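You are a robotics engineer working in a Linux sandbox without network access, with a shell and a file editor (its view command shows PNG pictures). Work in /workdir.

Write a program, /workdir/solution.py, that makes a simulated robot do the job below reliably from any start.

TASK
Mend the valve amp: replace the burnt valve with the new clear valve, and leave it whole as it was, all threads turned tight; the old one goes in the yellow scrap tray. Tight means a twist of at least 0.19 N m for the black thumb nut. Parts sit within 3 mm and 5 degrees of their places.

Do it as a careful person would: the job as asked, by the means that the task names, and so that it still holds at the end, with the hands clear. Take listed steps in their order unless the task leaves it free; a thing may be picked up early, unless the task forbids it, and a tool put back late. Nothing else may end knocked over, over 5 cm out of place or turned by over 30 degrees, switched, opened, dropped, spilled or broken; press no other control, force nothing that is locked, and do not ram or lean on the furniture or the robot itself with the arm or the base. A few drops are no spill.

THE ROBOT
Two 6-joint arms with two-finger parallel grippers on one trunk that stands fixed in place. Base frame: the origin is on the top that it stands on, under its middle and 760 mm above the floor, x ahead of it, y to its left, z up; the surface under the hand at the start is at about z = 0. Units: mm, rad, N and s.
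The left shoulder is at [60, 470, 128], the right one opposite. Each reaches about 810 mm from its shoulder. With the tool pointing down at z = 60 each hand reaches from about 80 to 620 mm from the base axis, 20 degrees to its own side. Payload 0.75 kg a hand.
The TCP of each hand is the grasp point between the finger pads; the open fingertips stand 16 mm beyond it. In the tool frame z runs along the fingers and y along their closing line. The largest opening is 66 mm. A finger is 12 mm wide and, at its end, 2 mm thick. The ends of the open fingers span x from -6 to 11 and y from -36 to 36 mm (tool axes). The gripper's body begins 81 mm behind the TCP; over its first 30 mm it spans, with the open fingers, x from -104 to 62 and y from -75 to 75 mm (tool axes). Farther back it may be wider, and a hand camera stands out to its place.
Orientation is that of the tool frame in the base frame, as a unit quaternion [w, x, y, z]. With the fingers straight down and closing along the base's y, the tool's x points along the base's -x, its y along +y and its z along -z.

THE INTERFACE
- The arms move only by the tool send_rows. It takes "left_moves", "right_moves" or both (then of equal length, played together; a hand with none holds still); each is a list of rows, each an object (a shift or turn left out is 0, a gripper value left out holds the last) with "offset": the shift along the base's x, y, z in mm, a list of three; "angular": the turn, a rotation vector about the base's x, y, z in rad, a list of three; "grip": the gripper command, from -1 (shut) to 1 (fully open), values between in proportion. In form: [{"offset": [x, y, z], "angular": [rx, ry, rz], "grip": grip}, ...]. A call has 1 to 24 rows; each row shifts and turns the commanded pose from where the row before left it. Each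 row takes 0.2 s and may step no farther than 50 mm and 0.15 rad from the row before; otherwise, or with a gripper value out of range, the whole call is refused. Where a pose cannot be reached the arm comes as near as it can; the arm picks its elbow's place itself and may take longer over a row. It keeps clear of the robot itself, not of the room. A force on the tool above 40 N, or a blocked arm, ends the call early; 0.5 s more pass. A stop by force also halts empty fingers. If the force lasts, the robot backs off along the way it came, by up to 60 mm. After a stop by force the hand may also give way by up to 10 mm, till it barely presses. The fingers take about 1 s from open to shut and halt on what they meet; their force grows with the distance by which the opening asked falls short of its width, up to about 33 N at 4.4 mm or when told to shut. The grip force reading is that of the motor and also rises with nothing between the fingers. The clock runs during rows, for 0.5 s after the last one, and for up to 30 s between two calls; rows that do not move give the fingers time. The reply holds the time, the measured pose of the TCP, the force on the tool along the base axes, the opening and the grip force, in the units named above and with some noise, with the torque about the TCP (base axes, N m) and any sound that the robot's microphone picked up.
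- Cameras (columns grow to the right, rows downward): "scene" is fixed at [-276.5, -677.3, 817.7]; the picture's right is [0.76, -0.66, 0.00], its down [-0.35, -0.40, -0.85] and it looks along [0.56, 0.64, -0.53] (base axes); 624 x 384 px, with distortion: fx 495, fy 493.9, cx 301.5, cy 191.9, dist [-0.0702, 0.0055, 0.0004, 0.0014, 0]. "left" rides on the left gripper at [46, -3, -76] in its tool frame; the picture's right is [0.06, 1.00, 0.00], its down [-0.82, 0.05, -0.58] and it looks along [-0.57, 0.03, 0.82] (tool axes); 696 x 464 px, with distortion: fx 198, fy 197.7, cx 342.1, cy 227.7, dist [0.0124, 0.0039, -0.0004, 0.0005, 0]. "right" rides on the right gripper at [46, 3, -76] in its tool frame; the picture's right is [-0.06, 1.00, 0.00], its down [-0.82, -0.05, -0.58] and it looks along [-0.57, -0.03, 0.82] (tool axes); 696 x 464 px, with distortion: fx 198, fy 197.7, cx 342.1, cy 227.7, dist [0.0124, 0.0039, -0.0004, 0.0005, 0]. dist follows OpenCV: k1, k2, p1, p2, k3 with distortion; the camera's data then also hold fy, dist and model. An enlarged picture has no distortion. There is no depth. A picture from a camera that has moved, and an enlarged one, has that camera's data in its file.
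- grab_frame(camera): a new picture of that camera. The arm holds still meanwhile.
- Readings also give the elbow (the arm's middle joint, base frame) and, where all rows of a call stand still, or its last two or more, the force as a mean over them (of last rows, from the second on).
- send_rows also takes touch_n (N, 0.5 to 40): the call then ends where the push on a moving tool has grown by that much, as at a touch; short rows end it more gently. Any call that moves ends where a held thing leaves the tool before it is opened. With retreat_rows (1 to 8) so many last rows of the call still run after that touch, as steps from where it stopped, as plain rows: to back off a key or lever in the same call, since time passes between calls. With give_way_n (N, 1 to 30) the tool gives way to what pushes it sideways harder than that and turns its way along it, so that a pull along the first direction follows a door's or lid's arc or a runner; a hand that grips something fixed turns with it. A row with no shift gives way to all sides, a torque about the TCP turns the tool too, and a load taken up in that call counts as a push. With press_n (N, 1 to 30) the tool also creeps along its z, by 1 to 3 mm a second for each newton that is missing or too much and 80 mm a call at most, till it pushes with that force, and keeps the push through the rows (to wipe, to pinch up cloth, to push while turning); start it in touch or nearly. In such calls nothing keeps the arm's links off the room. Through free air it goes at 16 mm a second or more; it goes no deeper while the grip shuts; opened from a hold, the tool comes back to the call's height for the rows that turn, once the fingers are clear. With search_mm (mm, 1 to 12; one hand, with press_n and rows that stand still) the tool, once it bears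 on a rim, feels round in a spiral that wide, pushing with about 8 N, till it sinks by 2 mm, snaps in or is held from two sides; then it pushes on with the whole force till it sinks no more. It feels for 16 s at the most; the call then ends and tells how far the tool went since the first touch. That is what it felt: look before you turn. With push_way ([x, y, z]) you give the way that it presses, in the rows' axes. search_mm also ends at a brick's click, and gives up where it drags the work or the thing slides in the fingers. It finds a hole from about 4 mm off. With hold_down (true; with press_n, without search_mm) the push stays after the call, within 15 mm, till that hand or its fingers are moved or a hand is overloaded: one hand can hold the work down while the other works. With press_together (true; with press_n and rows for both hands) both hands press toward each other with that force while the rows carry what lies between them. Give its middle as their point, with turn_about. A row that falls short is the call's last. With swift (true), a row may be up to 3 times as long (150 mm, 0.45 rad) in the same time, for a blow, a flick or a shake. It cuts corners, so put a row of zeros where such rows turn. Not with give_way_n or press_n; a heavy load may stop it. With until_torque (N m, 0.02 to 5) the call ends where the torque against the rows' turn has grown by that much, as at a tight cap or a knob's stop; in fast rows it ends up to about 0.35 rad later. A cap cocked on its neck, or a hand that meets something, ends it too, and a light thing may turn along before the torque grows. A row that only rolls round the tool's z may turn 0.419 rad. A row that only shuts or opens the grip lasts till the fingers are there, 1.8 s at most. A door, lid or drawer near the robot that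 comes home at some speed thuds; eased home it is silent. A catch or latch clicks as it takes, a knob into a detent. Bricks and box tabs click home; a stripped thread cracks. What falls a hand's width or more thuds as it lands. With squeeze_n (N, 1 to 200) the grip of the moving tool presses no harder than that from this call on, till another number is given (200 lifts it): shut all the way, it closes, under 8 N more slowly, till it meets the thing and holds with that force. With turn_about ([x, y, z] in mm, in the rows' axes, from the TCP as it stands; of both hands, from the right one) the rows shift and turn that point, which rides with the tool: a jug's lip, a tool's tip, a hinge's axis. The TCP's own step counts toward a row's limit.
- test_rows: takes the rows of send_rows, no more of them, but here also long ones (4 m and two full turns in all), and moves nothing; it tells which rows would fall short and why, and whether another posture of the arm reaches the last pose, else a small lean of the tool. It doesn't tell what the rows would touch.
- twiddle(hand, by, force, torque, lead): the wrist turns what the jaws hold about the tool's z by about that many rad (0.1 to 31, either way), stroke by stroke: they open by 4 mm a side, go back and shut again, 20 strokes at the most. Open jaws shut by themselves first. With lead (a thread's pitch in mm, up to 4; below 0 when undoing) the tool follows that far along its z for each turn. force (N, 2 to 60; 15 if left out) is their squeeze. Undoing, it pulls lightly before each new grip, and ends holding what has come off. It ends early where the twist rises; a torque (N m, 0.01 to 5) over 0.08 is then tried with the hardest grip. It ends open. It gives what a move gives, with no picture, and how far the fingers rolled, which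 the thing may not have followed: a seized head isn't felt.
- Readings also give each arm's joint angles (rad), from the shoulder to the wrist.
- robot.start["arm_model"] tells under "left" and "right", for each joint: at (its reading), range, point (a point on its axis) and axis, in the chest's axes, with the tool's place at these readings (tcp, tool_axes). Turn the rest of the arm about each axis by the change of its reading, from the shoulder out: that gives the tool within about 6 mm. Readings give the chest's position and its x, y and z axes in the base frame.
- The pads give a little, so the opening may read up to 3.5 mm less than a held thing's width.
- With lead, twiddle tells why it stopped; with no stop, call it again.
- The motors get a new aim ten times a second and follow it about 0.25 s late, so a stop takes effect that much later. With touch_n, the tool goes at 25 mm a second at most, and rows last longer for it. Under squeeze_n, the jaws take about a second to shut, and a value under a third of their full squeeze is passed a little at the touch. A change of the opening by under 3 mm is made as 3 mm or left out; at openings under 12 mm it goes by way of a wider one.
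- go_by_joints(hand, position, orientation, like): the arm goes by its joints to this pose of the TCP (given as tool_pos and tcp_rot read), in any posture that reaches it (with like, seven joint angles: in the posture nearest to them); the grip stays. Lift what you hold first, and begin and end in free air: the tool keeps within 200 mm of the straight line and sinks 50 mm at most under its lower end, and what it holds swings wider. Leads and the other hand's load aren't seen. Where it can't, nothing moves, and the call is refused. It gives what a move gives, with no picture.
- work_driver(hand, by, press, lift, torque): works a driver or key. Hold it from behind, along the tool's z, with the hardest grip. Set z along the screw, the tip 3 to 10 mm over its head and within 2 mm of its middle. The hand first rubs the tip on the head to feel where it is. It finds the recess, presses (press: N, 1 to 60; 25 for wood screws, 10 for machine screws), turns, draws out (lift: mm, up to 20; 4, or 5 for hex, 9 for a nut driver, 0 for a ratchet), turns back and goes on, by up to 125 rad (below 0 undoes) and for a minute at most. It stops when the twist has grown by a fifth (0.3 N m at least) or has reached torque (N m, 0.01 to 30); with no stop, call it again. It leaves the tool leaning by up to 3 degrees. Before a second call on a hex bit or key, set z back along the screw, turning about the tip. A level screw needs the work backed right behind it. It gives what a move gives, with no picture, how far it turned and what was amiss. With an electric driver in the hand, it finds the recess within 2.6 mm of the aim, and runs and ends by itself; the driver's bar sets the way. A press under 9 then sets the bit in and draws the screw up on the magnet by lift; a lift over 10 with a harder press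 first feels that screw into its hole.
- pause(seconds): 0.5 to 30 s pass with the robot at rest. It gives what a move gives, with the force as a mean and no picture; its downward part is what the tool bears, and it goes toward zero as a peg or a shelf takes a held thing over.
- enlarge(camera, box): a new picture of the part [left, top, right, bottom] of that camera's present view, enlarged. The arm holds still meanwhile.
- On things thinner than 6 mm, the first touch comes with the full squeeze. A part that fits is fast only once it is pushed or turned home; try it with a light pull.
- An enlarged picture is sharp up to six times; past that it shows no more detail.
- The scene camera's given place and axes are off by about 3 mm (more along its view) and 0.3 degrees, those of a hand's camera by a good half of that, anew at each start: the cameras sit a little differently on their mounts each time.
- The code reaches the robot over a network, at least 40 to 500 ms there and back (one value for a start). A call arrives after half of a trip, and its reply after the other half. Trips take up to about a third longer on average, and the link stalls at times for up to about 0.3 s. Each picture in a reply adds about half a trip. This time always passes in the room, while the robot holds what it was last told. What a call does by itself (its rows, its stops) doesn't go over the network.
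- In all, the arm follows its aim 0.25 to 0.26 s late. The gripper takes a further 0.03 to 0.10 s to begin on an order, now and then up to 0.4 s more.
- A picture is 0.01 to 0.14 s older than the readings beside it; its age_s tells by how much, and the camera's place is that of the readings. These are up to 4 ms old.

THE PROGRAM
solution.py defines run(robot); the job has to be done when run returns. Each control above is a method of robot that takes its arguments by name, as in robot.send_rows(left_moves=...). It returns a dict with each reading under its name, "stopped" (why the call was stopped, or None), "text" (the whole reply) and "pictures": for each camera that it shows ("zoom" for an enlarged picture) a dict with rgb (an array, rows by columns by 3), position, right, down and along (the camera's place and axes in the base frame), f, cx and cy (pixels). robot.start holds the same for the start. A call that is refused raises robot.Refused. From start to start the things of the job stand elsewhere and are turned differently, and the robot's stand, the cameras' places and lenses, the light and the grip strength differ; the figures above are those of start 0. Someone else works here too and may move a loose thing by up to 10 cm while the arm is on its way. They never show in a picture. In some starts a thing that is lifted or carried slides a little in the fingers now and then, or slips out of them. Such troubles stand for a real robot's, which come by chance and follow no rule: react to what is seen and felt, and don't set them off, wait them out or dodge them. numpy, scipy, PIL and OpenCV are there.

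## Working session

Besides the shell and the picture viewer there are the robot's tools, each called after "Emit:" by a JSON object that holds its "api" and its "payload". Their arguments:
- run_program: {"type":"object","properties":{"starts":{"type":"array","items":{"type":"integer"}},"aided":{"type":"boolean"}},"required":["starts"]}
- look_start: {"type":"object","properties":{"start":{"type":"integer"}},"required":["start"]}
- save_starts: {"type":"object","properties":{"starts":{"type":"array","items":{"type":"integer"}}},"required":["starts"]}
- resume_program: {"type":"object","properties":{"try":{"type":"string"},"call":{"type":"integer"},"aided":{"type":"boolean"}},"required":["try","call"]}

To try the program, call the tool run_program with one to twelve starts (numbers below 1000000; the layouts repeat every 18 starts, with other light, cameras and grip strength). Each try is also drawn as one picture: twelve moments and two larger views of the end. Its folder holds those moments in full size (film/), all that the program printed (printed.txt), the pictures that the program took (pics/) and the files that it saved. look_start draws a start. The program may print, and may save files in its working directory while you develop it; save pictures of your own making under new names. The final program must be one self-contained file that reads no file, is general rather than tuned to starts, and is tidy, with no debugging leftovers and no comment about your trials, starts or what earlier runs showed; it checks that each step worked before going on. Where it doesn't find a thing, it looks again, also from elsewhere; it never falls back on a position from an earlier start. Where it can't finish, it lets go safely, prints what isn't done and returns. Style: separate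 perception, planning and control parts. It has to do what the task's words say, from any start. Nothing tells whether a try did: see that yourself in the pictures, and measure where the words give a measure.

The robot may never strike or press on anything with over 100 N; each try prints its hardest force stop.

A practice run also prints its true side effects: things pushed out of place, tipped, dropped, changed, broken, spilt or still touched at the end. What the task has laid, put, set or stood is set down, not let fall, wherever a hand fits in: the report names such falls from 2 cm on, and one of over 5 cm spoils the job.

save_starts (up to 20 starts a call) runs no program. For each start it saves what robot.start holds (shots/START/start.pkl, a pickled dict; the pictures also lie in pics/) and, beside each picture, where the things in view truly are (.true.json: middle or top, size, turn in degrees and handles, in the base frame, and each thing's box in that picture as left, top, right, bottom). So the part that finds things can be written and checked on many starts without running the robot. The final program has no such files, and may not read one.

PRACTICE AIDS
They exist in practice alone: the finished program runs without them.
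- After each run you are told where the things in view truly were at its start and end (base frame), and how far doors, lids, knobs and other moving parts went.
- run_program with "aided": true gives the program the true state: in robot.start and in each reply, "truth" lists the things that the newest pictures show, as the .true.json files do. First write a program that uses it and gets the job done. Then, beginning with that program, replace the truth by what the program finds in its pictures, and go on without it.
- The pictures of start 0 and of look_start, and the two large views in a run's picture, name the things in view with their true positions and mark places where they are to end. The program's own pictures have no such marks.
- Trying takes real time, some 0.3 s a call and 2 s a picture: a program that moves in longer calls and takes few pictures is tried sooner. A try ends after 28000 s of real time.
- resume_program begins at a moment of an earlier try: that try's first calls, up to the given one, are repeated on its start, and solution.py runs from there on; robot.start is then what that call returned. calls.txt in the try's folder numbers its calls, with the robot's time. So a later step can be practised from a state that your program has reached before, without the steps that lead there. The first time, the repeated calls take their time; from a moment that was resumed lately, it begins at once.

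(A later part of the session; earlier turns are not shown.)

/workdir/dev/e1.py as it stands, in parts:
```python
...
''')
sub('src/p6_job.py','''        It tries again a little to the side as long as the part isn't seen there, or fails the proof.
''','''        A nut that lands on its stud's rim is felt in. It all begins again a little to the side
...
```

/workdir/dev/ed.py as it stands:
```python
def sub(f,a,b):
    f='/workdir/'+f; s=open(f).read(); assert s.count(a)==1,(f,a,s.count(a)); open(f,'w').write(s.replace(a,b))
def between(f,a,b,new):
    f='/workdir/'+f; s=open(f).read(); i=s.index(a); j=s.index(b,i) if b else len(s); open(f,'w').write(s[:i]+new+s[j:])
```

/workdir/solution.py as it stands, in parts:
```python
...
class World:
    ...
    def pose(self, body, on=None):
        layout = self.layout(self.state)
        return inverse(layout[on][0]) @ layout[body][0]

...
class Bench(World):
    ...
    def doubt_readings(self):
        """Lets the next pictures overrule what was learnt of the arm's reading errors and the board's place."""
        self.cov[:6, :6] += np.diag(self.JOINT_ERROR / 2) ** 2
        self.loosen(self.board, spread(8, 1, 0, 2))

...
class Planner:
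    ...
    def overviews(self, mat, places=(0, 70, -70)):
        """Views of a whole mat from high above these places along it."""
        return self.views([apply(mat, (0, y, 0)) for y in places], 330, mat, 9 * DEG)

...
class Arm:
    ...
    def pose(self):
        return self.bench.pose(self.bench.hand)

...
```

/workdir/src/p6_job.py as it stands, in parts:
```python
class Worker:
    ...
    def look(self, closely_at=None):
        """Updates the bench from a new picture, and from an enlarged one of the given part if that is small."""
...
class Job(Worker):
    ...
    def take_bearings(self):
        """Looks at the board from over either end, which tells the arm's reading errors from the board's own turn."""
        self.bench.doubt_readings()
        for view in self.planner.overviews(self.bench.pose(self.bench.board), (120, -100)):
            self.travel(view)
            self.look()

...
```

```bash
cd /workdir && for r in runs/098_*; do echo $r; grep -E "look|discover|tray|TROUBLE|STEP" $r/log.txt | sed -E 's/ (guard|nut0|nut1|v0|v1|new):[0-9]+\/[0-9.]+//g; s/\| held.*//' | awk 'NR<10 || NR>17' | cut -c1-190; done
```

```text
runs/098_start105
== STEP 0 find the amp and the tray call 0
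   discover True [259.3 147.9 10.7 -0.0 -0.0 3.9] [-0.5 0.3 0.0 -0.0 0.0 0.1] [0.3 0.1 0.0 -0.0 2.0 -1.0]
#6 look board:96/0.85 amp:71/0.87 | hand [-23.0 123.3 321.9 -0.5 -0.5 0.4] corr [-7.6 -0.8 0.0 0.2 -0.2 0.0] J [0.3 -0.1 0.1 -0.3 2.0 -2.4]
#8 look board:106/0.85 amp:86/0.76 | hand [-64.5 -104.6 312.7 1.4 -9.5 1.2] corr [10.3 -1.4 -1.2 0.7 -0.0 0.1] J [-0.2 0.2 -0.1 -0.3 2.2 -4.9]
#9 look board:106/0.85 amp:85/0.76 | hand [-64.4 -104.5 312.8 1.4 -9.5 1.2] corr [0.1 0.1 0.1 -0.0 0.0 -0.0] J [-0.2 0.1 -0.1 -0.2 2.1 -4.9]
   tray True [41.5 -237.3 -0.0 -0.0 -0.0 176.6]
== STEP 1 take off the first thumb nut call 9
#14 look board:29/0.93 amp:61/0.92 | hand [-25.4 -91.7 193.4 0.3 -0.2 -60.2] corr [0.2 -0.1 -0.3 -0.0 0.1 0.1] J [-0.2 0.2 -0.1 -0.2 2.2 -4.9]
#15 look board:50/0.84 amp:51/1.00 | hand [-25.7 -91.8 193.2 0.4 -0.1 -60.3] corr [-0.2 -0.0 -0.1 0.1 0.0 -0.1] J [-0.3 0.2 -0.2 -0.2 2.2 -5.0]
#77 look board:60/0.95 amp:92/0.82 | hand [-24.3 -93.6 204.6 -0.3 -0.6 90.5] corr [-0.1 0.2 -0.1 0.1 0.1 0.2] J [-0.4 0.2 -0.2 -0.1 2.3 -5.0] 
#81 look board:57/1.00 | hand [-24.1 268.8 57.1 -0.8 -0.2 -14.9] corr [0.2 -1.4 -0.8 -0.1 -0.1 0.1] J [-0.4 0.0 0.0 -0.1 2.4 -4.9] 
#87 look board:76/0.97 | hand [-22.4 269.3 55.5 -0.7 -1.1 -14.8] corr [-0.4 -0.1 0.1 0.0 -0.0 0.0] J [-0.4 0.0 0.0 -0.0 2.3 -4.9]
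#88 look board:11/1.00 | hand [-22.6 269.2 55.3 -0.8 -1.1 -14.8] corr [-0.2 -0.1 -0.1 -0.0 -0.1 0.0] J [-0.4 0.0 0.0 -0.0 2.3 -4.9]
== STEP 2 take off the second thumb nut call 88
runs/098_start258
== STEP 0 find the amp and the tray call 0
   discover True [274.4 152.0 11.3 0.0 0.0 6.1] [-0.1 -0.3 0.0 0.0 -0.0 0.1] [-0.1 -0.0 0.0 0.1 -2.1 0.0]
#6 look board:98/0.86 amp:71/0.83 | hand [-28.9 124.9 319.6 -0.6 -0.3 0.6] corr [-12.6 -1.1 0.8 -0.2 0.0 0.1] J [-0.1 -0.3 0.1 0.3 -2.0 -1.9]
#8 look board:104/0.83 amp:90/0.80 | hand [-128.2 -110.9 312.8 2.8 -20.0 2.0] corr [15.1 -7.4 -2.3 1.6 -0.1 0.3] J [-0.8 0.3 -0.4 0.3 -2.0 -5.9]
#9 look board:104/0.82 amp:89/0.81 | hand [-128.2 -110.9 312.9 2.8 -20.0 2.1] corr [0.0 0.0 0.1 -0.0 0.0 0.0] J [-0.8 0.2 -0.3 0.3 -2.0 -5.9]
   tray True [43.3 -241.1 0.0 -0.0 -0.0 -0.8]
== STEP 1 take off the first thumb nut call 9
#14 look board:27/0.96 amp:67/0.97 | hand [-20.1 -93.4 190.6 -0.2 -0.0 -59.6] corr [0.4 -0.7 0.1 -0.2 0.1 0.1] J [-0.9 0.3 -0.5 0.4 -1.9 -5.9]
#15 look board:52/0.87 amp:63/1.00 | hand [-20.3 -93.4 190.5 -0.1 0.0 -59.7] corr [-0.2 -0.0 -0.1 0.1 0.0 -0.1] J [-1.0 0.3 -0.6 0.4 -1.9 -5.9]
#82 look board:62/0.81 amp:91/0.84 | hand [-23.9 -93.4 204.2 -0.1 -0.1 91.4] corr [0.2 0.1 -0.1 0.0 0.0 0.0] J [-1.0 0.3 -0.5 0.6 -1.9 -5.9] 
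#86 look board:56/1.00 | hand [-40.4 267.3 52.0 -0.5 -0.8 -13.6] corr [0.2 -1.4 -1.3 -0.1 0.1 0.0] J [-1.1 0.1 -0.3 0.6 -1.8 -5.7] 
#92 look board:81/1.00 | hand [-38.9 270.5 54.9 -0.6 -1.6 -13.9] corr [-0.5 -0.4 -0.1 -0.0 -0.0 -0.1] J [-1.1 0.0 -0.2 0.6 -1.8 -5.8]
#93 look board:14/1.00 | hand [-39.1 270.4 54.7 -0.6 -1.7 -13.9] corr [-0.2 -0.1 -0.2 -0.0 -0.1 0.0] J [-1.1 0.0 -0.2 0.6 -1.8 -5.8]
== STEP 2 take off the second thumb nut call 93
runs/098_start266
== STEP 0 find the amp and the tray call 0
   discover True [271.5 149.4 11.3 0.0 0.0 -3.7] [-0.5 0.5 0.0 -0.0 0.0 -0.0] [0.0 0.1 0.1 -0.1 -1.5 0.8]
#6 look board:105/0.86 amp:109/0.94 | hand [-8.0 124.0 322.8 -0.1 -0.6 0.5] corr [7.4 -0.6 1.1 -0.1 -0.2 0.0] J [0.0 0.2 -0.2 -0.2 -1.5 2.0]
#8 look board:99/0.88 amp:87/0.83 | hand [-81.0 -98.7 311.1 0.0 -9.7 -1.4] corr [-9.3 3.0 -2.4 0.2 0.0 -0.1] J [0.3 0.8 -0.8 -0.1 -1.2 4.0]
#9 look board:99/0.88 amp:87/0.80 | hand [-81.0 -98.7 311.1 0.0 -9.7 -1.4] corr [-0.0 0.0 0.0 -0.0 0.0 -0.0] J [0.3 0.8 -0.8 -0.1 -1.2 4.0]
   tray True [38.8 -229.5 -0.0 0.0 -0.0 0.7]
== STEP 1 take off the first thumb nut call 9
#14 look board:25/0.96 amp:63/1.00 | hand [-22.3 -89.8 190.3 0.2 -0.1 -59.7] corr [0.5 0.4 -0.2 0.0 0.1 0.4] J [0.3 0.8 -0.8 -0.0 -1.3 4.0]
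#15 look board:42/1.00 amp:53/1.00 | hand [-22.5 -89.8 190.2 0.3 -0.1 -59.7] corr [-0.2 0.0 -0.1 0.1 0.0 -0.1] J [0.1 0.9 -0.8 -0.0 -1.2 4.0]
#78 look board:71/0.90 amp:73/0.73 | hand [-24.3 -93.9 207.1 -0.0 0.1 101.7] corr [-0.2 0.0 0.1 0.0 0.0 0.2] J [-0.0 0.7 -0.5 0.1 -1.5 3.9] 
#82 look board:60/0.82 | hand [-38.4 267.8 57.7 -0.2 -1.2 -18.0] corr [1.8 -1.1 -1.0 -0.1 0.1 0.4] J [-0.0 0.5 -0.4 0.2 -1.3 4.2] 
#88 look board:69/0.84 | hand [-37.1 268.7 54.7 -0.3 -0.7 -18.6] corr [0.6 -0.7 -0.0 -0.2 -0.3 0.3] J [-0.0 0.5 -0.4 0.2 -1.3 4.3]
#89 look board:8/0.00 | hand [-37.3 268.1 54.3 -0.4 -0.8 -18.6] corr [-0.2 -0.6 -0.3 -0.1 -0.1 0.0] J [-0.1 0.4 -0.3 0.2 -1.3 4.3]
== STEP 2 take off the second thumb nut call 89
```

```bash
cd /workdir/dev && python - <<'E'
from ed import *
sub('src/p6_job.py','''        """Looks at the board from over either end, which tells the arm's reading errors from the board's own turn."""
        self.bench.doubt_readings()
        for view in self.planner.overviews(self.bench.pose(self.bench.board), (120, -100)):
''','''        """Looks at the board from places far apart, which tells the arm's reading errors from the board's own turn."""
        self.bench.doubt_readings()
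        self.look()
        for view in self.planner.overviews(self.bench.pose(self.bench.board), (140, -70)):
''')
E
cd .. && cat src/p*.py > solution.py && python dev/lint.py; cp -r src bak/src_v13; wc -l solution.py
```

```text
2307 lines; long: []
2307 solution.py
```

Emit:
{"api": "run_program", "payload": {"starts": [271,272,273,274,275,276,277,278,279,280,281,282]}}

```text
start 271: the program ran to its end; ended at 682 s after 499 calls; force stops 0; side effects: none; picture: runs/099_start271/film.png
truly, at the start (base frame, mm): red valve amp middle [258.0, 150.0, 88.0], turned -90.0 degrees; steel valve guard middle [240.0, 150.0, 146.0], turned -90.0 degrees; clear valve middle [240.0, 186.0, 103.0], turned -90.0 degrees; clear valve middle [220.0, -35.0, 54.0], turned -90.0 degrees; black thumb nut middle [240.0, 242.0, 158.0], turned -90.0 degrees; black thumb nut middle [240.0, 58.0, 158.0], turned -90.0 degrees; burnt valve middle [240.0, 114.0, 103.0], turned -90.0 degrees; amp scrap top [309.0, -82.0, 15.0], turned -90.0 degrees; music box lid middle [268.0, -630.0, 80.0], turned to -0.0 degrees (shut 0.0, open 100.0); coffee mill crank middle [490.0, -383.0, 101.0], turned to 0.0 degrees (shut 0.0, open 360.0); valve amp leaflet middle [464.0, 356.0, 133.0], turned -90.0 degrees; soda stand head middle [530.0, 70.0, 385.0], slid to 0.0 (shut 0.0, open 150.0); soda siphon stand gas button middle [530.0, 70.0, 411.0], slid to -0.0 (shut 0.0, open 6.0); coffee bean jar middle [470.0, -470.0, 50.0], turned -90.0 degrees; music box crank middle [280.0, -657.0, 40.0], turned to 0.0 degrees (shut 0.0, open 360.0); music box middle [270.0, -630.0, 38.0], turned -90.0 degrees
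truly, at the end (base frame, mm): red valve amp middle [258.0, 150.0, 88.0], turned -90.0 degrees; steel valve guard middle [241.0, 150.0, 145.0], turned -90.0 degrees; clear valve middle [240.0, 186.0, 103.0], turned -90.0 degrees; clear valve middle [240.0, 114.0, 103.0], turned -90.0 degrees; black thumb nut middle [240.0, 242.0, 158.0], turned -150.0 degrees; black thumb nut middle [240.0, 58.0, 158.0], turned -147.0 degrees; burnt valve middle [310.0, -75.0, 31.0], turned -173.0 degrees; amp scrap top [309.0, -82.0, 15.0], turned -90.0 degrees; music box lid middle [268.0, -630.0, 80.0], turned to -0.0 degrees (shut 0.0, open 100.0); coffee mill crank middle [490.0, -383.0, 101.0], turned to 0.0 degrees (shut 0.0, open 360.0); coffee bean jar middle [470.0, -470.0, 50.0], turned -90.0 degrees; repair work board middle [265.0, 150.0, 13.0], turned -90.0 degrees; music box crank middle [280.0, -657.0, 40.0], turned to 0.0 degrees (shut 0.0, open 360.0); music box middle [270.0, -630.0, 38.0], turned -90.0 degrees; soda stand head middle [530.0, 70.0, 385.0], slid to 0.0 (shut 0.0, open 150.0); coffee pot middle [270.0, -263.0, 45.0], turned 90.0 degrees
truly, parts that move: music box lid turns from 0 (shut) to 100 (open) degrees: -0 at the start, -0 to -0 on the way, -0 at the end; coffee mill crank turns from 0 (shut) to 360 (open) degrees: 0 at the start, 0 to 0 on the way, 0 at the end; soda stand head slides from 0 (shut) to 150 (open) mm: 0 at the start, 0 to 0 on the way, 0 at the end; soda siphon stand gas button slides from 0 (shut) to 6 (open) mm: -0 at the start, -0 to -0 on the way, -0 at the end; music box crank turns from 0 (shut) to 360 (open) degrees: 0 at the start, 0 to 0 on the way, 0 at the end
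Thumb nut 1 is tight at 0.41 N m.
Thumb nut 2 is tight at 0.35 N m.
The amp is mended.

start 272: the program ran to its end; ended at 872 s after 526 calls; force stops 0; side effects: none; picture: runs/099_start272/film.png
truly, at the start (base frame, mm): red valve amp middle [258.0, 150.0, 88.0], turned -90.0 degrees; steel valve guard middle [240.0, 150.0, 146.0], turned -90.0 degrees; clear valve middle [240.0, 186.0, 103.0], turned -90.0 degrees; clear valve middle [220.0, -35.0, 54.0], turned -90.0 degrees; black thumb nut middle [240.0, 242.0, 158.0], turned -90.0 degrees; black thumb nut middle [240.0, 58.0, 158.0], turned -90.0 degrees; burnt valve middle [240.0, 114.0, 103.0], turned -90.0 degrees; amp scrap top [309.0, -82.0, 15.0], turned -90.0 degrees; valve amp leaflet middle [464.0, 356.0, 133.0], turned -90.0 degrees; music box lid middle [268.0, -630.0, 80.0], turned to -0.0 degrees (shut 0.0, open 100.0); coffee mill crank middle [490.0, -383.0, 101.0], turned to 0.0 degrees (shut 0.0, open 360.0); coffee bean jar middle [470.0, -470.0, 50.0], turned -90.0 degrees; coffee pot middle [270.0, -263.0, 45.0], turned 90.0 degrees; music box crank middle [280.0, -657.0, 40.0], turned to 0.0 degrees (shut 0.0, open 360.0); music box middle [270.0, -630.0, 38.0], turned -90.0 degrees; tea glass middle [450.0, -620.0, 43.0], turned 90.0 degrees
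truly, at the end (base frame, mm): red valve amp middle [258.0, 151.0, 88.0], turned -90.0 degrees; steel valve guard middle [239.0, 150.0, 145.0], turned -90.0 degrees; clear valve middle [240.0, 187.0, 103.0], turned -90.0 degrees; clear valve middle [240.0, 115.0, 103.0], turned -91.0 degrees; black thumb nut middle [240.0, 243.0, 158.0], turned -168.0 degrees; black thumb nut middle [239.0, 59.0, 158.0], turned -120.0 degrees; burnt valve middle [312.0, -73.0, 30.0], turned 157.0 degrees; amp scrap top [309.0, -82.0, 15.0], turned -90.0 degrees; music box lid middle [268.0, -630.0, 80.0], turned to -0.0 degrees (shut 0.0, open 100.0); coffee mill crank middle [490.0, -383.0, 101.0], turned to 0.0 degrees (shut 0.0, open 360.0); coffee bean jar middle [470.0, -470.0, 50.0], turned -90.0 degrees; repair work board middle [265.0, 150.0, 13.0], turned -90.0 degrees; coffee pot middle [270.0, -263.0, 45.0], turned 90.0 degrees; music box crank middle [280.0, -657.0, 40.0], turned to 0.0 degrees (shut 0.0, open 360.0); soda stand head middle [530.0, 70.0, 385.0], slid to 0.0 (shut 0.0, open 150.0); music box middle [270.0, -630.0, 38.0], turned -90.0 degrees
truly, parts that move: music box lid turns from 0 (shut) to 100 (open) degrees: -0 at the start, -0 to -0 on the way, -0 at the end; coffee mill crank turns from 0 (shut) to 360 (open) degrees: 0 at the start, 0 to 0 on the way, 0 at the end; music box crank turns from 0 (shut) to 360 (open) degrees: 0 at the start, 0 to 0 on the way, 0 at the end; soda stand head slides from 0 (shut) to 150 (open) mm: 0 at the start, 0 to 0 on the way, 0 at the end; soda siphon stand gas button slides from 0 (shut) to 6 (open) mm: -0 at the start, -0 to -0 on the way, -0 at the end
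Trouble: the hand was held up on its way.
Thumb nut 1 is tight at 0.37 N m.
Thumb nut 2 is tight at 0.39 N m.
The amp is mended.

start 273: the program ran to its end; ended at 674 s after 496 calls; force stops 0; side effects: none; picture: runs/099_start273/film.png
truly, at the start (base frame, mm): red valve amp middle [258.0, 150.0, 88.0], turned -90.0 degrees; steel valve guard middle [240.0, 150.0, 146.0], turned -90.0 degrees; clear valve middle [240.0, 186.0, 103.0], turned -90.0 degrees; clear valve middle [220.0, -35.0, 54.0], turned -90.0 degrees; black thumb nut middle [240.0, 242.0, 158.0], turned -90.0 degrees; black thumb nut middle [240.0, 58.0, 158.0], turned -90.0 degrees; burnt valve middle [240.0, 114.0, 103.0], turned -90.0 degrees; amp scrap top [309.0, -82.0, 15.0], turned -90.0 degrees; music box lid middle [268.0, -630.0, 80.0], turned to -0.0 degrees (shut 0.0, open 100.0); coffee mill crank middle [490.0, -383.0, 101.0], turned to 0.0 degrees (shut 0.0, open 360.0); coffee bean jar middle [470.0, -470.0, 50.0], turned -90.0 degrees; valve amp leaflet middle [464.0, 356.0, 133.0], turned -90.0 degrees; music box crank middle [280.0, -657.0, 40.0], turned to 0.0 degrees (shut 0.0, open 360.0); music box middle [270.0, -630.0, 38.0], turned -90.0 degrees; coffee pot middle [270.0, -263.0, 45.0], turned 90.0 degrees; tea glass middle [450.0, -620.0, 43.0], turned 90.0 degrees
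truly, at the end (base frame, mm): red valve amp middle [258.0, 150.0, 88.0], turned -90.0 degrees; steel valve guard middle [240.0, 151.0, 145.0], turned -90.0 degrees; clear valve middle [240.0, 186.0, 103.0], turned -90.0 degrees; clear valve middle [240.0, 114.0, 103.0], turned -89.0 degrees; black thumb nut middle [240.0, 242.0, 158.0], turned -146.0 degrees; black thumb nut middle [240.0, 58.0, 158.0], turned -141.0 degrees; burnt valve middle [307.0, -71.0, 30.0], turned -173.0 degrees; amp scrap top [309.0, -83.0, 15.0], turned -90.0 degrees; music box lid middle [268.0, -630.0, 80.0], turned to -0.0 degrees (shut 0.0, open 100.0); coffee mill crank middle [490.0, -383.0, 101.0], turned to 0.0 degrees (shut 0.0, open 360.0); coffee bean jar middle [470.0, -470.0, 50.0], turned -90.0 degrees; repair work board middle [265.0, 150.0, 13.0], turned -90.0 degrees; music box crank middle [280.0, -657.0, 40.0], turned to 0.0 degrees (shut 0.0, open 360.0); music box middle [270.0, -630.0, 38.0], turned -90.0 degrees; soda stand head middle [530.0, 70.0, 385.0], slid to 0.0 (shut 0.0, open 150.0); coffee pot middle [270.0, -263.0, 45.0], turned 90.0 degrees
truly, parts that move: music box lid turns from 0 (shut) to 100 (open) degrees: -0 at the start, -0 to -0 on the way, -0 at the end; coffee mill crank turns from 0 (shut) to 360 (open) degrees: 0 at the start, 0 to 0 on the way, 0 at the end; music box crank turns from 0 (shut) to 360 (open) degrees: 0 at the start, 0 to 0 on the way, 0 at the end; soda stand head slides from 0 (shut) to 150 (open) mm: 0 at the start, 0 to 0 on the way, 0 at the end; soda siphon stand gas button slides from 0 (shut) to 6 (open) mm: -0 at the start, -0 to -0 on the way, -0 at the end
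Thumb nut 1 is tight at 0.38 N m.
Thumb nut 2 is tight at 0.43 N m.
The amp is mended.

start 274: the program ran to its end; ended at 944 s after 559 calls; force stops 0; side effects: none; picture: runs/099_start274/film.png
truly, at the start (base frame, mm): red valve amp middle [258.0, 150.0, 88.0], turned -90.0 degrees; steel valve guard middle [240.0, 150.0, 146.0], turned -90.0 degrees; clear valve middle [240.0, 186.0, 103.0], turned -90.0 degrees; clear valve middle [220.0, -35.0, 54.0], turned -90.0 degrees; black thumb nut middle [240.0, 242.0, 158.0], turned -90.0 degrees; black thumb nut middle [240.0, 58.0, 158.0], turned -90.0 degrees; burnt valve middle [240.0, 114.0, 103.0], turned -90.0 degrees; amp scrap top [309.0, -82.0, 15.0], turned -90.0 degrees; music box lid middle [268.0, -630.0, 80.0], turned to -0.0 degrees (shut 0.0, open 100.0); valve amp leaflet middle [464.0, 356.0, 133.0], turned -90.0 degrees; coffee mill crank middle [490.0, -383.0, 101.0], turned to 0.0 degrees (shut 0.0, open 360.0); coffee bean jar middle [470.0, -470.0, 50.0], turned -90.0 degrees; coffee pot middle [270.0, -263.0, 45.0], turned 90.0 degrees; music box crank middle [280.0, -657.0, 40.0], turned to 0.0 degrees (shut 0.0, open 360.0); music box middle [270.0, -630.0, 38.0], turned -90.0 degrees; tea glass middle [450.0, -620.0, 43.0], turned 90.0 degrees
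truly, at the end (base frame, mm): red valve amp middle [258.0, 150.0, 88.0], turned -90.0 degrees; steel valve guard middle [240.0, 149.0, 145.0], turned -90.0 degrees; clear valve middle [240.0, 186.0, 103.0], turned -90.0 degrees; clear valve middle [240.0, 114.0, 103.0], turned -90.0 degrees; black thumb nut middle [240.0, 242.0, 158.0], turned -147.0 degrees; black thumb nut middle [239.0, 58.0, 158.0], turned -146.0 degrees; burnt valve middle [316.0, -75.0, 31.0], turned 157.0 degrees; amp scrap top [309.0, -82.0, 15.0], turned -90.0 degrees; music box lid middle [268.0, -630.0, 80.0], turned to -0.0 degrees (shut 0.0, open 100.0); coffee mill crank middle [490.0, -383.0, 101.0], turned to 0.0 degrees (shut 0.0, open 360.0); coffee bean jar middle [470.0, -470.0, 50.0], turned -90.0 degrees; repair work board middle [265.0, 150.0, 13.0], turned -90.0 degrees; coffee pot middle [270.0, -263.0, 45.0], turned 90.0 degrees; soda stand head middle [530.0, 70.0, 385.0], slid to 0.0 (shut 0.0, open 150.0); music box crank middle [280.0, -657.0, 40.0], turned to 0.0 degrees (shut 0.0, open 360.0); music box middle [270.0, -630.0, 38.0], turned -90.0 degrees
truly, parts that move: music box lid turns from 0 (shut) to 100 (open) degrees: -0 at the start, -0 to -0 on the way, -0 at the end; coffee mill crank turns from 0 (shut) to 360 (open) degrees: 0 at the start, 0 to 0 on the way, 0 at the end; music box crank turns from 0 (shut) to 360 (open) degrees: 0 at the start, 0 to 0 on the way, 0 at the end; soda stand head slides from 0 (shut) to 150 (open) mm: 0 at the start, 0 to 0 on the way, 0 at the end; soda siphon stand gas button slides from 0 (shut) to 6 (open) mm: -0 at the start, -0 to -0 on the way, -0 at the end
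Trouble: the guard is not where it should be.
Thumb nut 1 is tight at 0.37 N m.
Thumb nut 2 is tight at 0.40 N m.
The amp is mended.

start 275: the program ran to its end; ended at 916 s after 545 calls; force stops 0; side effects: none; picture: runs/099_start275/film.png
truly, at the start (base frame, mm): red valve amp middle [258.0, 150.0, 88.0], turned -90.0 degrees; steel valve guard middle [240.0, 150.0, 146.0], turned -90.0 degrees; clear valve middle [240.0, 186.0, 103.0], turned -90.0 degrees; clear valve middle [220.0, -35.0, 54.0], turned -90.0 degrees; black thumb nut middle [240.0, 242.0, 158.0], turned -90.0 degrees; black thumb nut middle [240.0, 58.0, 158.0], turned -90.0 degrees; burnt valve middle [240.0, 114.0, 103.0], turned -90.0 degrees; amp scrap top [309.0, -82.0, 15.0], turned -90.0 degrees; valve amp leaflet middle [464.0, 356.0, 133.0], turned -90.0 degrees; music box lid middle [268.0, -630.0, 80.0], turned to -0.0 degrees (shut 0.0, open 100.0); coffee mill crank middle [490.0, -383.0, 101.0], turned to 0.0 degrees (shut 0.0, open 360.0); coffee bean jar middle [470.0, -470.0, 50.0], turned -90.0 degrees; music box crank middle [280.0, -657.0, 40.0], turned to 0.0 degrees (shut 0.0, open 360.0); coffee pot middle [270.0, -263.0, 45.0], turned 90.0 degrees; music box middle [270.0, -630.0, 38.0], turned -90.0 degrees; tea glass middle [450.0, -620.0, 43.0], turned 90.0 degrees
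truly, at the end (base frame, mm): red valve amp middle [258.0, 150.0, 88.0], turned -90.0 degrees; steel valve guard middle [240.0, 150.0, 145.0], turned -90.0 degrees; clear valve middle [239.0, 186.0, 103.0], turned -90.0 degrees; clear valve middle [240.0, 114.0, 103.0], turned -89.0 degrees; black thumb nut middle [239.0, 242.0, 158.0], turned 145.0 degrees; black thumb nut middle [240.0, 58.0, 158.0], turned -150.0 degrees; burnt valve middle [307.0, -73.0, 31.0], turned -173.0 degrees; amp scrap top [309.0, -83.0, 15.0], turned -90.0 degrees; music box lid middle [268.0, -630.0, 80.0], turned to -0.0 degrees (shut 0.0, open 100.0); coffee mill crank middle [490.0, -383.0, 101.0], turned to 0.0 degrees (shut 0.0, open 360.0); coffee bean jar middle [470.0, -470.0, 50.0], turned -90.0 degrees; repair work board middle [265.0, 150.0, 13.0], turned -90.0 degrees; music box crank middle [280.0, -657.0, 40.0], turned to 0.0 degrees (shut 0.0, open 360.0); coffee pot middle [270.0, -263.0, 45.0], turned 90.0 degrees; music box middle [270.0, -630.0, 38.0], turned -90.0 degrees; soda stand head middle [530.0, 70.0, 385.0], slid to 0.0 (shut 0.0, open 150.0)
truly, parts that move: music box lid turns from 0 (shut) to 100 (open) degrees: -0 at the start, -0 to -0 on the way, -0 at the end; coffee mill crank turns from 0 (shut) to 360 (open) degrees: 0 at the start, 0 to 0 on the way, 0 at the end; music box crank turns from 0 (shut) to 360 (open) degrees: 0 at the start, 0 to 0 on the way, 0 at the end; soda stand head slides from 0 (shut) to 150 (open) mm: 0 at the start, 0 to 0 on the way, 0 at the end; soda siphon stand gas button slides from 0 (shut) to 6 (open) mm: -0 at the start, -0 to -0 on the way, -0 at the end
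Thumb nut 1 is tight at 0.35 N m.
Trouble: the thumb nut is not where it should be.
Thumb nut 2 is tight at 0.35 N m.
The amp is mended.

start 276: the program ran to its end; ended at 846 s after 493 calls; force stops 0; side effects: none; picture: runs/099_start276/film.png
truly, at the start (base frame, mm): red valve amp middle [258.0, 150.0, 88.0], turned -90.0 degrees; steel valve guard middle [240.0, 150.0, 146.0], turned -90.0 degrees; clear valve middle [240.0, 186.0, 103.0], turned -90.0 degrees; clear valve middle [220.0, -35.0, 54.0], turned -90.0 degrees; black thumb nut middle [240.0, 242.0, 158.0], turned -90.0 degrees; black thumb nut middle [240.0, 58.0, 158.0], turned -90.0 degrees; burnt valve middle [240.0, 114.0, 103.0], turned -90.0 degrees; amp scrap top [309.0, -82.0, 15.0], turned -90.0 degrees; music box lid middle [268.0, -630.0, 80.0], turned to -0.0 degrees (shut 0.0, open 100.0); coffee mill crank middle [490.0, -383.0, 101.0], turned to 0.0 degrees (shut 0.0, open 360.0); coffee bean jar middle [470.0, -470.0, 50.0], turned -90.0 degrees; valve amp leaflet middle [464.0, 356.0, 133.0], turned -90.0 degrees; music box crank middle [280.0, -657.0, 40.0], turned to 0.0 degrees (shut 0.0, open 360.0); music box middle [270.0, -630.0, 38.0], turned -90.0 degrees; coffee pot middle [270.0, -263.0, 45.0], turned 90.0 degrees; tea glass middle [450.0, -620.0, 43.0], turned 90.0 degrees
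truly, at the end (base frame, mm): red valve amp middle [258.0, 150.0, 88.0], turned -90.0 degrees; steel valve guard middle [241.0, 150.0, 145.0], turned -90.0 degrees; clear valve middle [240.0, 186.0, 103.0], turned -90.0 degrees; clear valve middle [240.0, 114.0, 103.0], turned -91.0 degrees; black thumb nut middle [240.0, 242.0, 158.0], turned -150.0 degrees; black thumb nut middle [240.0, 58.0, 158.0], turned -135.0 degrees; burnt valve middle [314.0, -79.0, 31.0], turned 173.0 degrees; amp scrap top [309.0, -82.0, 15.0], turned -90.0 degrees; music box lid middle [268.0, -630.0, 80.0], turned to -0.0 degrees (shut 0.0, open 100.0); coffee mill crank middle [490.0, -383.0, 101.0], turned to 0.0 degrees (shut 0.0, open 360.0); coffee bean jar middle [470.0, -470.0, 50.0], turned -90.0 degrees; repair work board middle [265.0, 150.0, 13.0], turned -90.0 degrees; music box crank middle [280.0, -657.0, 40.0], turned to 0.0 degrees (shut 0.0, open 360.0); music box middle [270.0, -630.0, 38.0], turned -90.0 degrees; coffee pot middle [270.0, -263.0, 45.0], turned 90.0 degrees; soda stand head middle [530.0, 70.0, 385.0], slid to 0.0 (shut 0.0, open 150.0)
truly, parts that move: music box lid turns from 0 (shut) to 100 (open) degrees: -0 at the start, -0 to -0 on the way, -0 at the end; coffee mill crank turns from 0 (shut) to 360 (open) degrees: 0 at the start, 0 to 0 on the way, 0 at the end; music box crank turns from 0 (shut) to 360 (open) degrees: 0 at the start, 0 to 0 on the way, 0 at the end; soda stand head slides from 0 (shut) to 150 (open) mm: 0 at the start, 0 to 0 on the way, 0 at the end; soda siphon stand gas button slides from 0 (shut) to 6 (open) mm: -0 at the start, -0 to -0 on the way, -0 at the end
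Thumb nut 1 is tight at 0.38 N m.
Thumb nut 2 is tight at 0.42 N m.
The amp is mended.

start 277: the program ran to its end; ended at 758 s after 514 calls; force stops 0; side effects: none; picture: runs/099_start277/film.png
truly, at the start (base frame, mm): red valve amp middle [258.0, 150.0, 88.0], turned -90.0 degrees; steel valve guard middle [240.0, 150.0, 146.0], turned -90.0 degrees; clear valve middle [240.0, 186.0, 103.0], turned -90.0 degrees; clear valve middle [220.0, -35.0, 54.0], turned -90.0 degrees; black thumb nut middle [240.0, 242.0, 158.0], turned -90.0 degrees; black thumb nut middle [240.0, 58.0, 158.0], turned -90.0 degrees; burnt valve middle [240.0, 114.0, 103.0], turned -90.0 degrees; amp scrap top [309.0, -82.0, 15.0], turned -90.0 degrees; music box lid middle [268.0, -630.0, 80.0], turned to -0.0 degrees (shut 0.0, open 100.0); coffee mill crank middle [490.0, -383.0, 101.0], turned to 0.0 degrees (shut 0.0, open 360.0); valve amp leaflet middle [464.0, 356.0, 133.0], turned -90.0 degrees; coffee bean jar middle [470.0, -470.0, 50.0], turned -90.0 degrees; music box crank middle [280.0, -657.0, 40.0], turned to 0.0 degrees (shut 0.0, open 360.0); music box middle [270.0, -630.0, 38.0], turned -90.0 degrees; coffee pot middle [270.0, -263.0, 45.0], turned 90.0 degrees; soda stand head middle [530.0, 70.0, 385.0], slid to 0.0 (shut 0.0, open 150.0)
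truly, at the end (base frame, mm): red valve amp middle [258.0, 150.0, 88.0], turned -90.0 degrees; steel valve guard middle [241.0, 149.0, 145.0], turned -90.0 degrees; clear valve middle [240.0, 186.0, 103.0], turned -90.0 degrees; clear valve middle [240.0, 114.0, 103.0], turned -91.0 degrees; black thumb nut middle [240.0, 242.0, 158.0], turned -159.0 degrees; black thumb nut middle [240.0, 58.0, 158.0], turned -138.0 degrees; burnt valve middle [316.0, -72.0, 31.0], turned 158.0 degrees; amp scrap top [309.0, -82.0, 15.0], turned -90.0 degrees; music box lid middle [268.0, -630.0, 80.0], turned to -0.0 degrees (shut 0.0, open 100.0); coffee mill crank middle [490.0, -383.0, 101.0], turned to 0.0 degrees (shut 0.0, open 360.0); coffee bean jar middle [470.0, -470.0, 50.0], turned -90.0 degrees; repair work board middle [265.0, 150.0, 13.0], turned -90.0 degrees; music box crank middle [280.0, -657.0, 40.0], turned to 0.0 degrees (shut 0.0, open 360.0); music box middle [270.0, -630.0, 38.0], turned -90.0 degrees; coffee pot middle [270.0, -263.0, 45.0], turned 90.0 degrees; soda stand head middle [530.0, 70.0, 385.0], slid to 0.0 (shut 0.0, open 150.0)
truly, parts that move: music box lid turns from 0 (shut) to 100 (open) degrees: -0 at the start, -0 to -0 on the way, -0 at the end; coffee mill crank turns from 0 (shut) to 360 (open) degrees: 0 at the start, 0 to 0 on the way, 0 at the end; music box crank turns from 0 (shut) to 360 (open) degrees: 0 at the start, 0 to 0 on the way, 0 at the end; soda stand head slides from 0 (shut) to 150 (open) mm: 0 at the start, 0 to 0 on the way, 0 at the end; soda siphon stand gas button slides from 0 (shut) to 6 (open) mm: -0 at the start, -0 to -0 on the way, -0 at the end
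Thumb nut 1 is tight at 0.36 N m.
Thumb nut 2 is tight at 0.38 N m.
The amp is mended.

start 278: the program ran to its end; ended at 663 s after 509 calls; force stops 0; side effects: none; picture: runs/099_start278/film.png
truly, at the start (base frame, mm): red valve amp middle [258.0, 150.0, 88.0], turned -90.0 degrees; steel valve guard middle [240.0, 150.0, 146.0], turned -90.0 degrees; clear valve middle [240.0, 186.0, 103.0], turned -90.0 degrees; clear valve middle [220.0, -35.0, 54.0], turned -90.0 degrees; black thumb nut middle [240.0, 242.0, 158.0], turned -90.0 degrees; black thumb nut middle [240.0, 58.0, 158.0], turned -90.0 degrees; burnt valve middle [240.0, 114.0, 103.0], turned -90.0 degrees; amp scrap top [309.0, -82.0, 15.0], turned -90.0 degrees; valve amp leaflet middle [464.0, 356.0, 133.0], turned -90.0 degrees; music box lid middle [268.0, -630.0, 80.0], turned to -0.0 degrees (shut 0.0, open 100.0); coffee mill crank middle [490.0, -383.0, 101.0], turned to 0.0 degrees (shut 0.0, open 360.0); coffee bean jar middle [470.0, -470.0, 50.0], turned -90.0 degrees; music box crank middle [280.0, -657.0, 40.0], turned to 0.0 degrees (shut 0.0, open 360.0); music box middle [270.0, -630.0, 38.0], turned -90.0 degrees; soda stand head middle [530.0, 70.0, 385.0], slid to 0.0 (shut 0.0, open 150.0); coffee pot middle [270.0, -263.0, 45.0], turned 90.0 degrees
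truly, at the end (base frame, mm): red valve amp middle [258.0, 150.0, 88.0], turned -90.0 degrees; steel valve guard middle [239.0, 150.0, 145.0], turned -90.0 degrees; clear valve middle [240.0, 186.0, 103.0], turned -90.0 degrees; clear valve middle [240.0, 114.0, 103.0], turned -90.0 degrees; black thumb nut middle [240.0, 242.0, 158.0], turned -153.0 degrees; black thumb nut middle [240.0, 58.0, 158.0], turned -159.0 degrees; burnt valve middle [310.0, -76.0, 31.0], turned -173.0 degrees; amp scrap top [309.0, -82.0, 15.0], turned -90.0 degrees; music box lid middle [268.0, -630.0, 80.0], turned to -0.0 degrees (shut 0.0, open 100.0); coffee mill crank middle [490.0, -383.0, 101.0], turned to 0.0 degrees (shut 0.0, open 360.0); coffee bean jar middle [470.0, -470.0, 50.0], turned -90.0 degrees; repair work board middle [265.0, 150.0, 13.0], turned -90.0 degrees; music box crank middle [280.0, -657.0, 40.0], turned to 0.0 degrees (shut 0.0, open 360.0); music box middle [270.0, -630.0, 38.0], turned -90.0 degrees; soda stand head middle [530.0, 70.0, 385.0], slid to 0.0 (shut 0.0, open 150.0); coffee pot middle [270.0, -263.0, 45.0], turned 90.0 degrees
truly, parts that move: music box lid turns from 0 (shut) to 100 (open) degrees: -0 at the start, -0 to -0 on the way, -0 at the end; coffee mill crank turns from 0 (shut) to 360 (open) degrees: 0 at the start, 0 to 0 on the way, 0 at the end; music box crank turns from 0 (shut) to 360 (open) degrees: 0 at the start, 0 to 0 on the way, 0 at the end; soda stand head slides from 0 (shut) to 150 (open) mm: 0 at the start, 0 to 0 on the way, 0 at the end; soda siphon stand gas button slides from 0 (shut) to 6 (open) mm: -0 at the start, -0 to -0 on the way, -0 at the end
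Thumb nut 1 is tight at 0.35 N m.
Thumb nut 2 is tight at 0.41 N m.
The amp is mended.

start 279: the program ran to its end; ended at 857 s after 523 calls; force stops 0; side effects: none; picture: runs/099_start279/film.png
truly, at the start (base frame, mm): red valve amp middle [258.0, 150.0, 88.0], turned -90.0 degrees; steel valve guard middle [240.0, 150.0, 146.0], turned -90.0 degrees; clear valve middle [240.0, 186.0, 103.0], turned -90.0 degrees; clear valve middle [220.0, -35.0, 54.0], turned -90.0 degrees; black thumb nut middle [240.0, 242.0, 158.0], turned -90.0 degrees; black thumb nut middle [240.0, 58.0, 158.0], turned -90.0 degrees; burnt valve middle [240.0, 114.0, 103.0], turned -90.0 degrees; amp scrap top [309.0, -82.0, 15.0], turned -90.0 degrees; valve amp leaflet middle [464.0, 356.0, 133.0], turned -90.0 degrees; music box lid middle [268.0, -630.0, 80.0], turned to -0.0 degrees (shut 0.0, open 100.0); coffee mill crank middle [490.0, -383.0, 101.0], turned to 0.0 degrees (shut 0.0, open 360.0); coffee bean jar middle [470.0, -470.0, 50.0], turned -90.0 degrees; soda stand head middle [530.0, 70.0, 385.0], slid to 0.0 (shut 0.0, open 150.0); coffee pot middle [270.0, -263.0, 45.0], turned 90.0 degrees; soda siphon stand gas button middle [530.0, 70.0, 411.0], slid to -0.0 (shut 0.0, open 6.0); music box crank middle [280.0, -657.0, 40.0], turned to 0.0 degrees (shut 0.0, open 360.0)
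truly, at the end (base frame, mm): red valve amp middle [257.0, 150.0, 88.0], turned -90.0 degrees; steel valve guard middle [240.0, 150.0, 145.0], turned -90.0 degrees; clear valve middle [240.0, 187.0, 103.0], turned -90.0 degrees; clear valve middle [239.0, 115.0, 103.0], turned -89.0 degrees; black thumb nut middle [240.0, 243.0, 158.0], turned -157.0 degrees; black thumb nut middle [239.0, 59.0, 158.0], turned -139.0 degrees; burnt valve middle [314.0, -74.0, 31.0], turned 157.0 degrees; amp scrap top [309.0, -82.0, 15.0], turned -90.0 degrees; music box lid middle [268.0, -630.0, 80.0], turned to -0.0 degrees (shut 0.0, open 100.0); coffee mill crank middle [490.0, -383.0, 101.0], turned to 0.0 degrees (shut 0.0, open 360.0); coffee bean jar middle [470.0, -470.0, 50.0], turned -90.0 degrees; repair work board middle [265.0, 150.0, 13.0], turned -90.0 degrees; coffee pot middle [270.0, -263.0, 45.0], turned 90.0 degrees; music box crank middle [280.0, -657.0, 40.0], turned to 0.0 degrees (shut 0.0, open 360.0); music box middle [270.0, -630.0, 38.0], turned -90.0 degrees; soda stand head middle [530.0, 70.0, 385.0], slid to 0.0 (shut 0.0, open 150.0)
truly, parts that move: music box lid turns from 0 (shut) to 100 (open) degrees: -0 at the start, -0 to -0 on the way, -0 at the end; coffee mill crank turns from 0 (shut) to 360 (open) degrees: 0 at the start, 0 to 0 on the way, 0 at the end; soda stand head slides from 0 (shut) to 150 (open) mm: 0 at the start, 0 to 0 on the way, 0 at the end; soda siphon stand gas button slides from 0 (shut) to 6 (open) mm: -0 at the start, -0 to -0 on the way, -0 at the end; music box crank turns from 0 (shut) to 360 (open) degrees: 0 at the start, 0 to 0 on the way, 0 at the end
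Thumb nut 1 is tight at 0.39 N m.
Thumb nut 2 is tight at 0.36 N m.
The amp is mended.

start 280: the program ran to its end; ended at 721 s after 523 calls; force stops 0; side effects: none; picture: runs/099_start280/film.png
truly, at the start (base frame, mm): red valve amp middle [258.0, 150.0, 88.0], turned -90.0 degrees; steel valve guard middle [240.0, 150.0, 146.0], turned -90.0 degrees; clear valve middle [240.0, 186.0, 103.0], turned -90.0 degrees; clear valve middle [220.0, -35.0, 54.0], turned -90.0 degrees; black thumb nut middle [240.0, 242.0, 158.0], turned -90.0 degrees; black thumb nut middle [240.0, 58.0, 158.0], turned -90.0 degrees; burnt valve middle [240.0, 114.0, 103.0], turned -90.0 degrees; amp scrap top [309.0, -82.0, 15.0], turned -90.0 degrees; music box lid middle [268.0, -630.0, 80.0], turned to -0.0 degrees (shut 0.0, open 100.0); coffee mill crank middle [490.0, -383.0, 101.0], turned to 0.0 degrees (shut 0.0, open 360.0); coffee bean jar middle [470.0, -470.0, 50.0], turned -90.0 degrees; music box crank middle [280.0, -657.0, 40.0], turned to 0.0 degrees (shut 0.0, open 360.0); music box middle [270.0, -630.0, 38.0], turned -90.0 degrees; coffee pot middle [270.0, -263.0, 45.0], turned 90.0 degrees; valve amp leaflet middle [464.0, 356.0, 133.0], turned -90.0 degrees; tea glass middle [450.0, -620.0, 43.0], turned 90.0 degrees
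truly, at the end (base frame, mm): red valve amp middle [258.0, 150.0, 88.0], turned -90.0 degrees; steel valve guard middle [240.0, 151.0, 145.0], turned -90.0 degrees; clear valve middle [240.0, 186.0, 103.0], turned -90.0 degrees; clear valve middle [240.0, 114.0, 103.0], turned -91.0 degrees; black thumb nut middle [240.0, 242.0, 158.0], turned -149.0 degrees; black thumb nut middle [240.0, 58.0, 158.0], turned -153.0 degrees; burnt valve middle [309.0, -75.0, 30.0], turned -173.0 degrees; amp scrap top [309.0, -82.0, 15.0], turned -90.0 degrees; music box lid middle [268.0, -630.0, 80.0], turned to -0.0 degrees (shut 0.0, open 100.0); coffee mill crank middle [490.0, -383.0, 101.0], turned to 0.0 degrees (shut 0.0, open 360.0); coffee bean jar middle [470.0, -470.0, 50.0], turned -90.0 degrees; repair work board middle [265.0, 150.0, 13.0], turned -90.0 degrees; music box crank middle [280.0, -657.0, 40.0], turned to 0.0 degrees (shut 0.0, open 360.0); soda stand head middle [530.0, 70.0, 385.0], slid to 0.0 (shut 0.0, open 150.0); music box middle [270.0, -630.0, 38.0], turned -90.0 degrees; coffee pot middle [270.0, -263.0, 45.0], turned 90.0 degrees
truly, parts that move: music box lid turns from 0 (shut) to 100 (open) degrees: -0 at the start, -0 to -0 on the way, -0 at the end; coffee mill crank turns from 0 (shut) to 360 (open) degrees: 0 at the start, 0 to 0 on the way, 0 at the end; music box crank turns from 0 (shut) to 360 (open) degrees: 0 at the start, 0 to 0 on the way, 0 at the end; soda stand head slides from 0 (shut) to 150 (open) mm: 0 at the start, 0 to 0 on the way, 0 at the end; soda siphon stand gas button slides from 0 (shut) to 6 (open) mm: -0 at the start, -0 to -0 on the way, -0 at the end
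Thumb nut 1 is tight at 0.38 N m.
Thumb nut 2 is tight at 0.40 N m.
The amp is mended.

start 281: the program ran to its end; ended at 879 s after 554 calls; force stops 0; side effects: none; picture: runs/099_start281/film.png
truly, at the start (base frame, mm): red valve amp middle [258.0, 150.0, 88.0], turned -90.0 degrees; steel valve guard middle [240.0, 150.0, 146.0], turned -90.0 degrees; clear valve middle [240.0, 186.0, 103.0], turned -90.0 degrees; clear valve middle [220.0, -35.0, 54.0], turned -90.0 degrees; black thumb nut middle [240.0, 242.0, 158.0], turned -90.0 degrees; black thumb nut middle [240.0, 58.0, 158.0], turned -90.0 degrees; burnt valve middle [240.0, 114.0, 103.0], turned -90.0 degrees; amp scrap top [309.0, -82.0, 15.0], turned -90.0 degrees; music box lid middle [268.0, -630.0, 80.0], turned to -0.0 degrees (shut 0.0, open 100.0); coffee mill crank middle [490.0, -383.0, 101.0], turned to 0.0 degrees (shut 0.0, open 360.0); coffee bean jar middle [470.0, -470.0, 50.0], turned -90.0 degrees; coffee pot middle [270.0, -263.0, 45.0], turned 90.0 degrees; music box crank middle [280.0, -657.0, 40.0], turned to 0.0 degrees (shut 0.0, open 360.0); music box middle [270.0, -630.0, 38.0], turned -90.0 degrees; valve amp leaflet middle [464.0, 356.0, 133.0], turned -90.0 degrees; tea glass middle [450.0, -620.0, 43.0], turned 90.0 degrees
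truly, at the end (base frame, mm): red valve amp middle [258.0, 150.0, 88.0], turned -90.0 degrees; steel valve guard middle [240.0, 149.0, 145.0], turned -90.0 degrees; clear valve middle [240.0, 186.0, 103.0], turned -90.0 degrees; clear valve middle [240.0, 114.0, 103.0], turned -90.0 degrees; black thumb nut middle [240.0, 242.0, 158.0], turned 120.0 degrees; black thumb nut middle [240.0, 58.0, 158.0], turned 167.0 degrees; burnt valve middle [314.0, -79.0, 31.0], turned 173.0 degrees; amp scrap top [309.0, -83.0, 15.0], turned -90.0 degrees; music box lid middle [268.0, -630.0, 80.0], turned to -0.0 degrees (shut 0.0, open 100.0); coffee mill crank middle [490.0, -383.0, 101.0], turned to 0.0 degrees (shut 0.0, open 360.0); coffee bean jar middle [470.0, -470.0, 50.0], turned -90.0 degrees; repair work board middle [265.0, 150.0, 13.0], turned -90.0 degrees; coffee pot middle [270.0, -263.0, 45.0], turned 90.0 degrees; music box crank middle [280.0, -657.0, 40.0], turned to 0.0 degrees (shut 0.0, open 360.0); music box middle [270.0, -630.0, 38.0], turned -90.0 degrees; soda stand head middle [530.0, 70.0, 385.0], slid to 0.0 (shut 0.0, open 150.0)
truly, parts that move: music box lid turns from 0 (shut) to 100 (open) degrees: -0 at the start, -0 to -0 on the way, -0 at the end; coffee mill crank turns from 0 (shut) to 360 (open) degrees: 0 at the start, 0 to 0 on the way, 0 at the end; music box crank turns from 0 (shut) to 360 (open) degrees: 0 at the start, 0 to 0 on the way, 0 at the end; soda stand head slides from 0 (shut) to 150 (open) mm: 0 at the start, 0 to 0 on the way, 0 at the end; soda siphon stand gas button slides from 0 (shut) to 6 (open) mm: -0 at the start, -0 to -0 on the way, -0 at the end
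Thumb nut 1 is tight at 0.39 N m.
Trouble: the hand was held up on its way.
Thumb nut 2 is tight at 0.34 N m.
The amp is mended.

start 282: the program ran to its end; ended at 670 s after 504 calls; force stops 0; side effects: none; picture: runs/099_start282/film.png
truly, at the start (base frame, mm): red valve amp middle [258.0, 150.0, 88.0], turned -90.0 degrees; steel valve guard middle [240.0, 150.0, 146.0], turned -90.0 degrees; clear valve middle [240.0, 186.0, 103.0], turned -90.0 degrees; clear valve middle [220.0, -35.0, 54.0], turned -90.0 degrees; black thumb nut middle [240.0, 242.0, 158.0], turned -90.0 degrees; black thumb nut middle [240.0, 58.0, 158.0], turned -90.0 degrees; burnt valve middle [240.0, 114.0, 103.0], turned -90.0 degrees; amp scrap top [309.0, -82.0, 15.0], turned -90.0 degrees; music box lid middle [268.0, -630.0, 80.0], turned to -0.0 degrees (shut 0.0, open 100.0); coffee mill crank middle [490.0, -383.0, 101.0], turned to 0.0 degrees (shut 0.0, open 360.0); coffee bean jar middle [470.0, -470.0, 50.0], turned -90.0 degrees; valve amp leaflet middle [464.0, 356.0, 133.0], turned -90.0 degrees; music box crank middle [280.0, -657.0, 40.0], turned to 0.0 degrees (shut 0.0, open 360.0); music box middle [270.0, -630.0, 38.0], turned -90.0 degrees; coffee pot middle [270.0, -263.0, 45.0], turned 90.0 degrees; tea glass middle [450.0, -620.0, 43.0], turned 90.0 degrees
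truly, at the end (base frame, mm): red valve amp middle [258.0, 150.0, 88.0], turned -90.0 degrees; steel valve guard middle [240.0, 150.0, 145.0], turned -90.0 degrees; clear valve middle [240.0, 186.0, 103.0], turned -90.0 degrees; clear valve middle [240.0, 114.0, 103.0], turned -93.0 degrees; black thumb nut middle [240.0, 242.0, 158.0], turned -145.0 degrees; black thumb nut middle [240.0, 58.0, 158.0], turned -147.0 degrees; burnt valve middle [313.0, -78.0, 31.0], turned 172.0 degrees; amp scrap top [309.0, -82.0, 15.0], turned -90.0 degrees; music box lid middle [268.0, -630.0, 80.0], turned to -0.0 degrees (shut 0.0, open 100.0); coffee mill crank middle [490.0, -383.0, 101.0], turned to 0.0 degrees (shut 0.0, open 360.0); coffee bean jar middle [470.0, -470.0, 50.0], turned -90.0 degrees; music box crank middle [280.0, -657.0, 40.0], turned to 0.0 degrees (shut 0.0, open 360.0); music box middle [270.0, -630.0, 38.0], turned -90.0 degrees; repair work board middle [265.0, 150.0, 13.0], turned -90.0 degrees; soda stand head middle [530.0, 70.0, 385.0], slid to 0.0 (shut 0.0, open 150.0); coffee pot middle [270.0, -263.0, 45.0], turned 90.0 degrees
truly, parts that move: music box lid turns from 0 (shut) to 100 (open) degrees: -0 at the start, -0 to -0 on the way, -0 at the end; coffee mill crank turns from 0 (shut) to 360 (open) degrees: 0 at the start, 0 to 0 on the way, 0 at the end; music box crank turns from 0 (shut) to 360 (open) degrees: 0 at the start, 0 to 0 on the way, 0 at the end; soda stand head slides from 0 (shut) to 150 (open) mm: 0 at the start, 0 to 0 on the way, 0 at the end
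Thumb nut 1 is tight at 0.41 N m.
Thumb nut 2 is tight at 0.36 N m.
The amp is mended.
```

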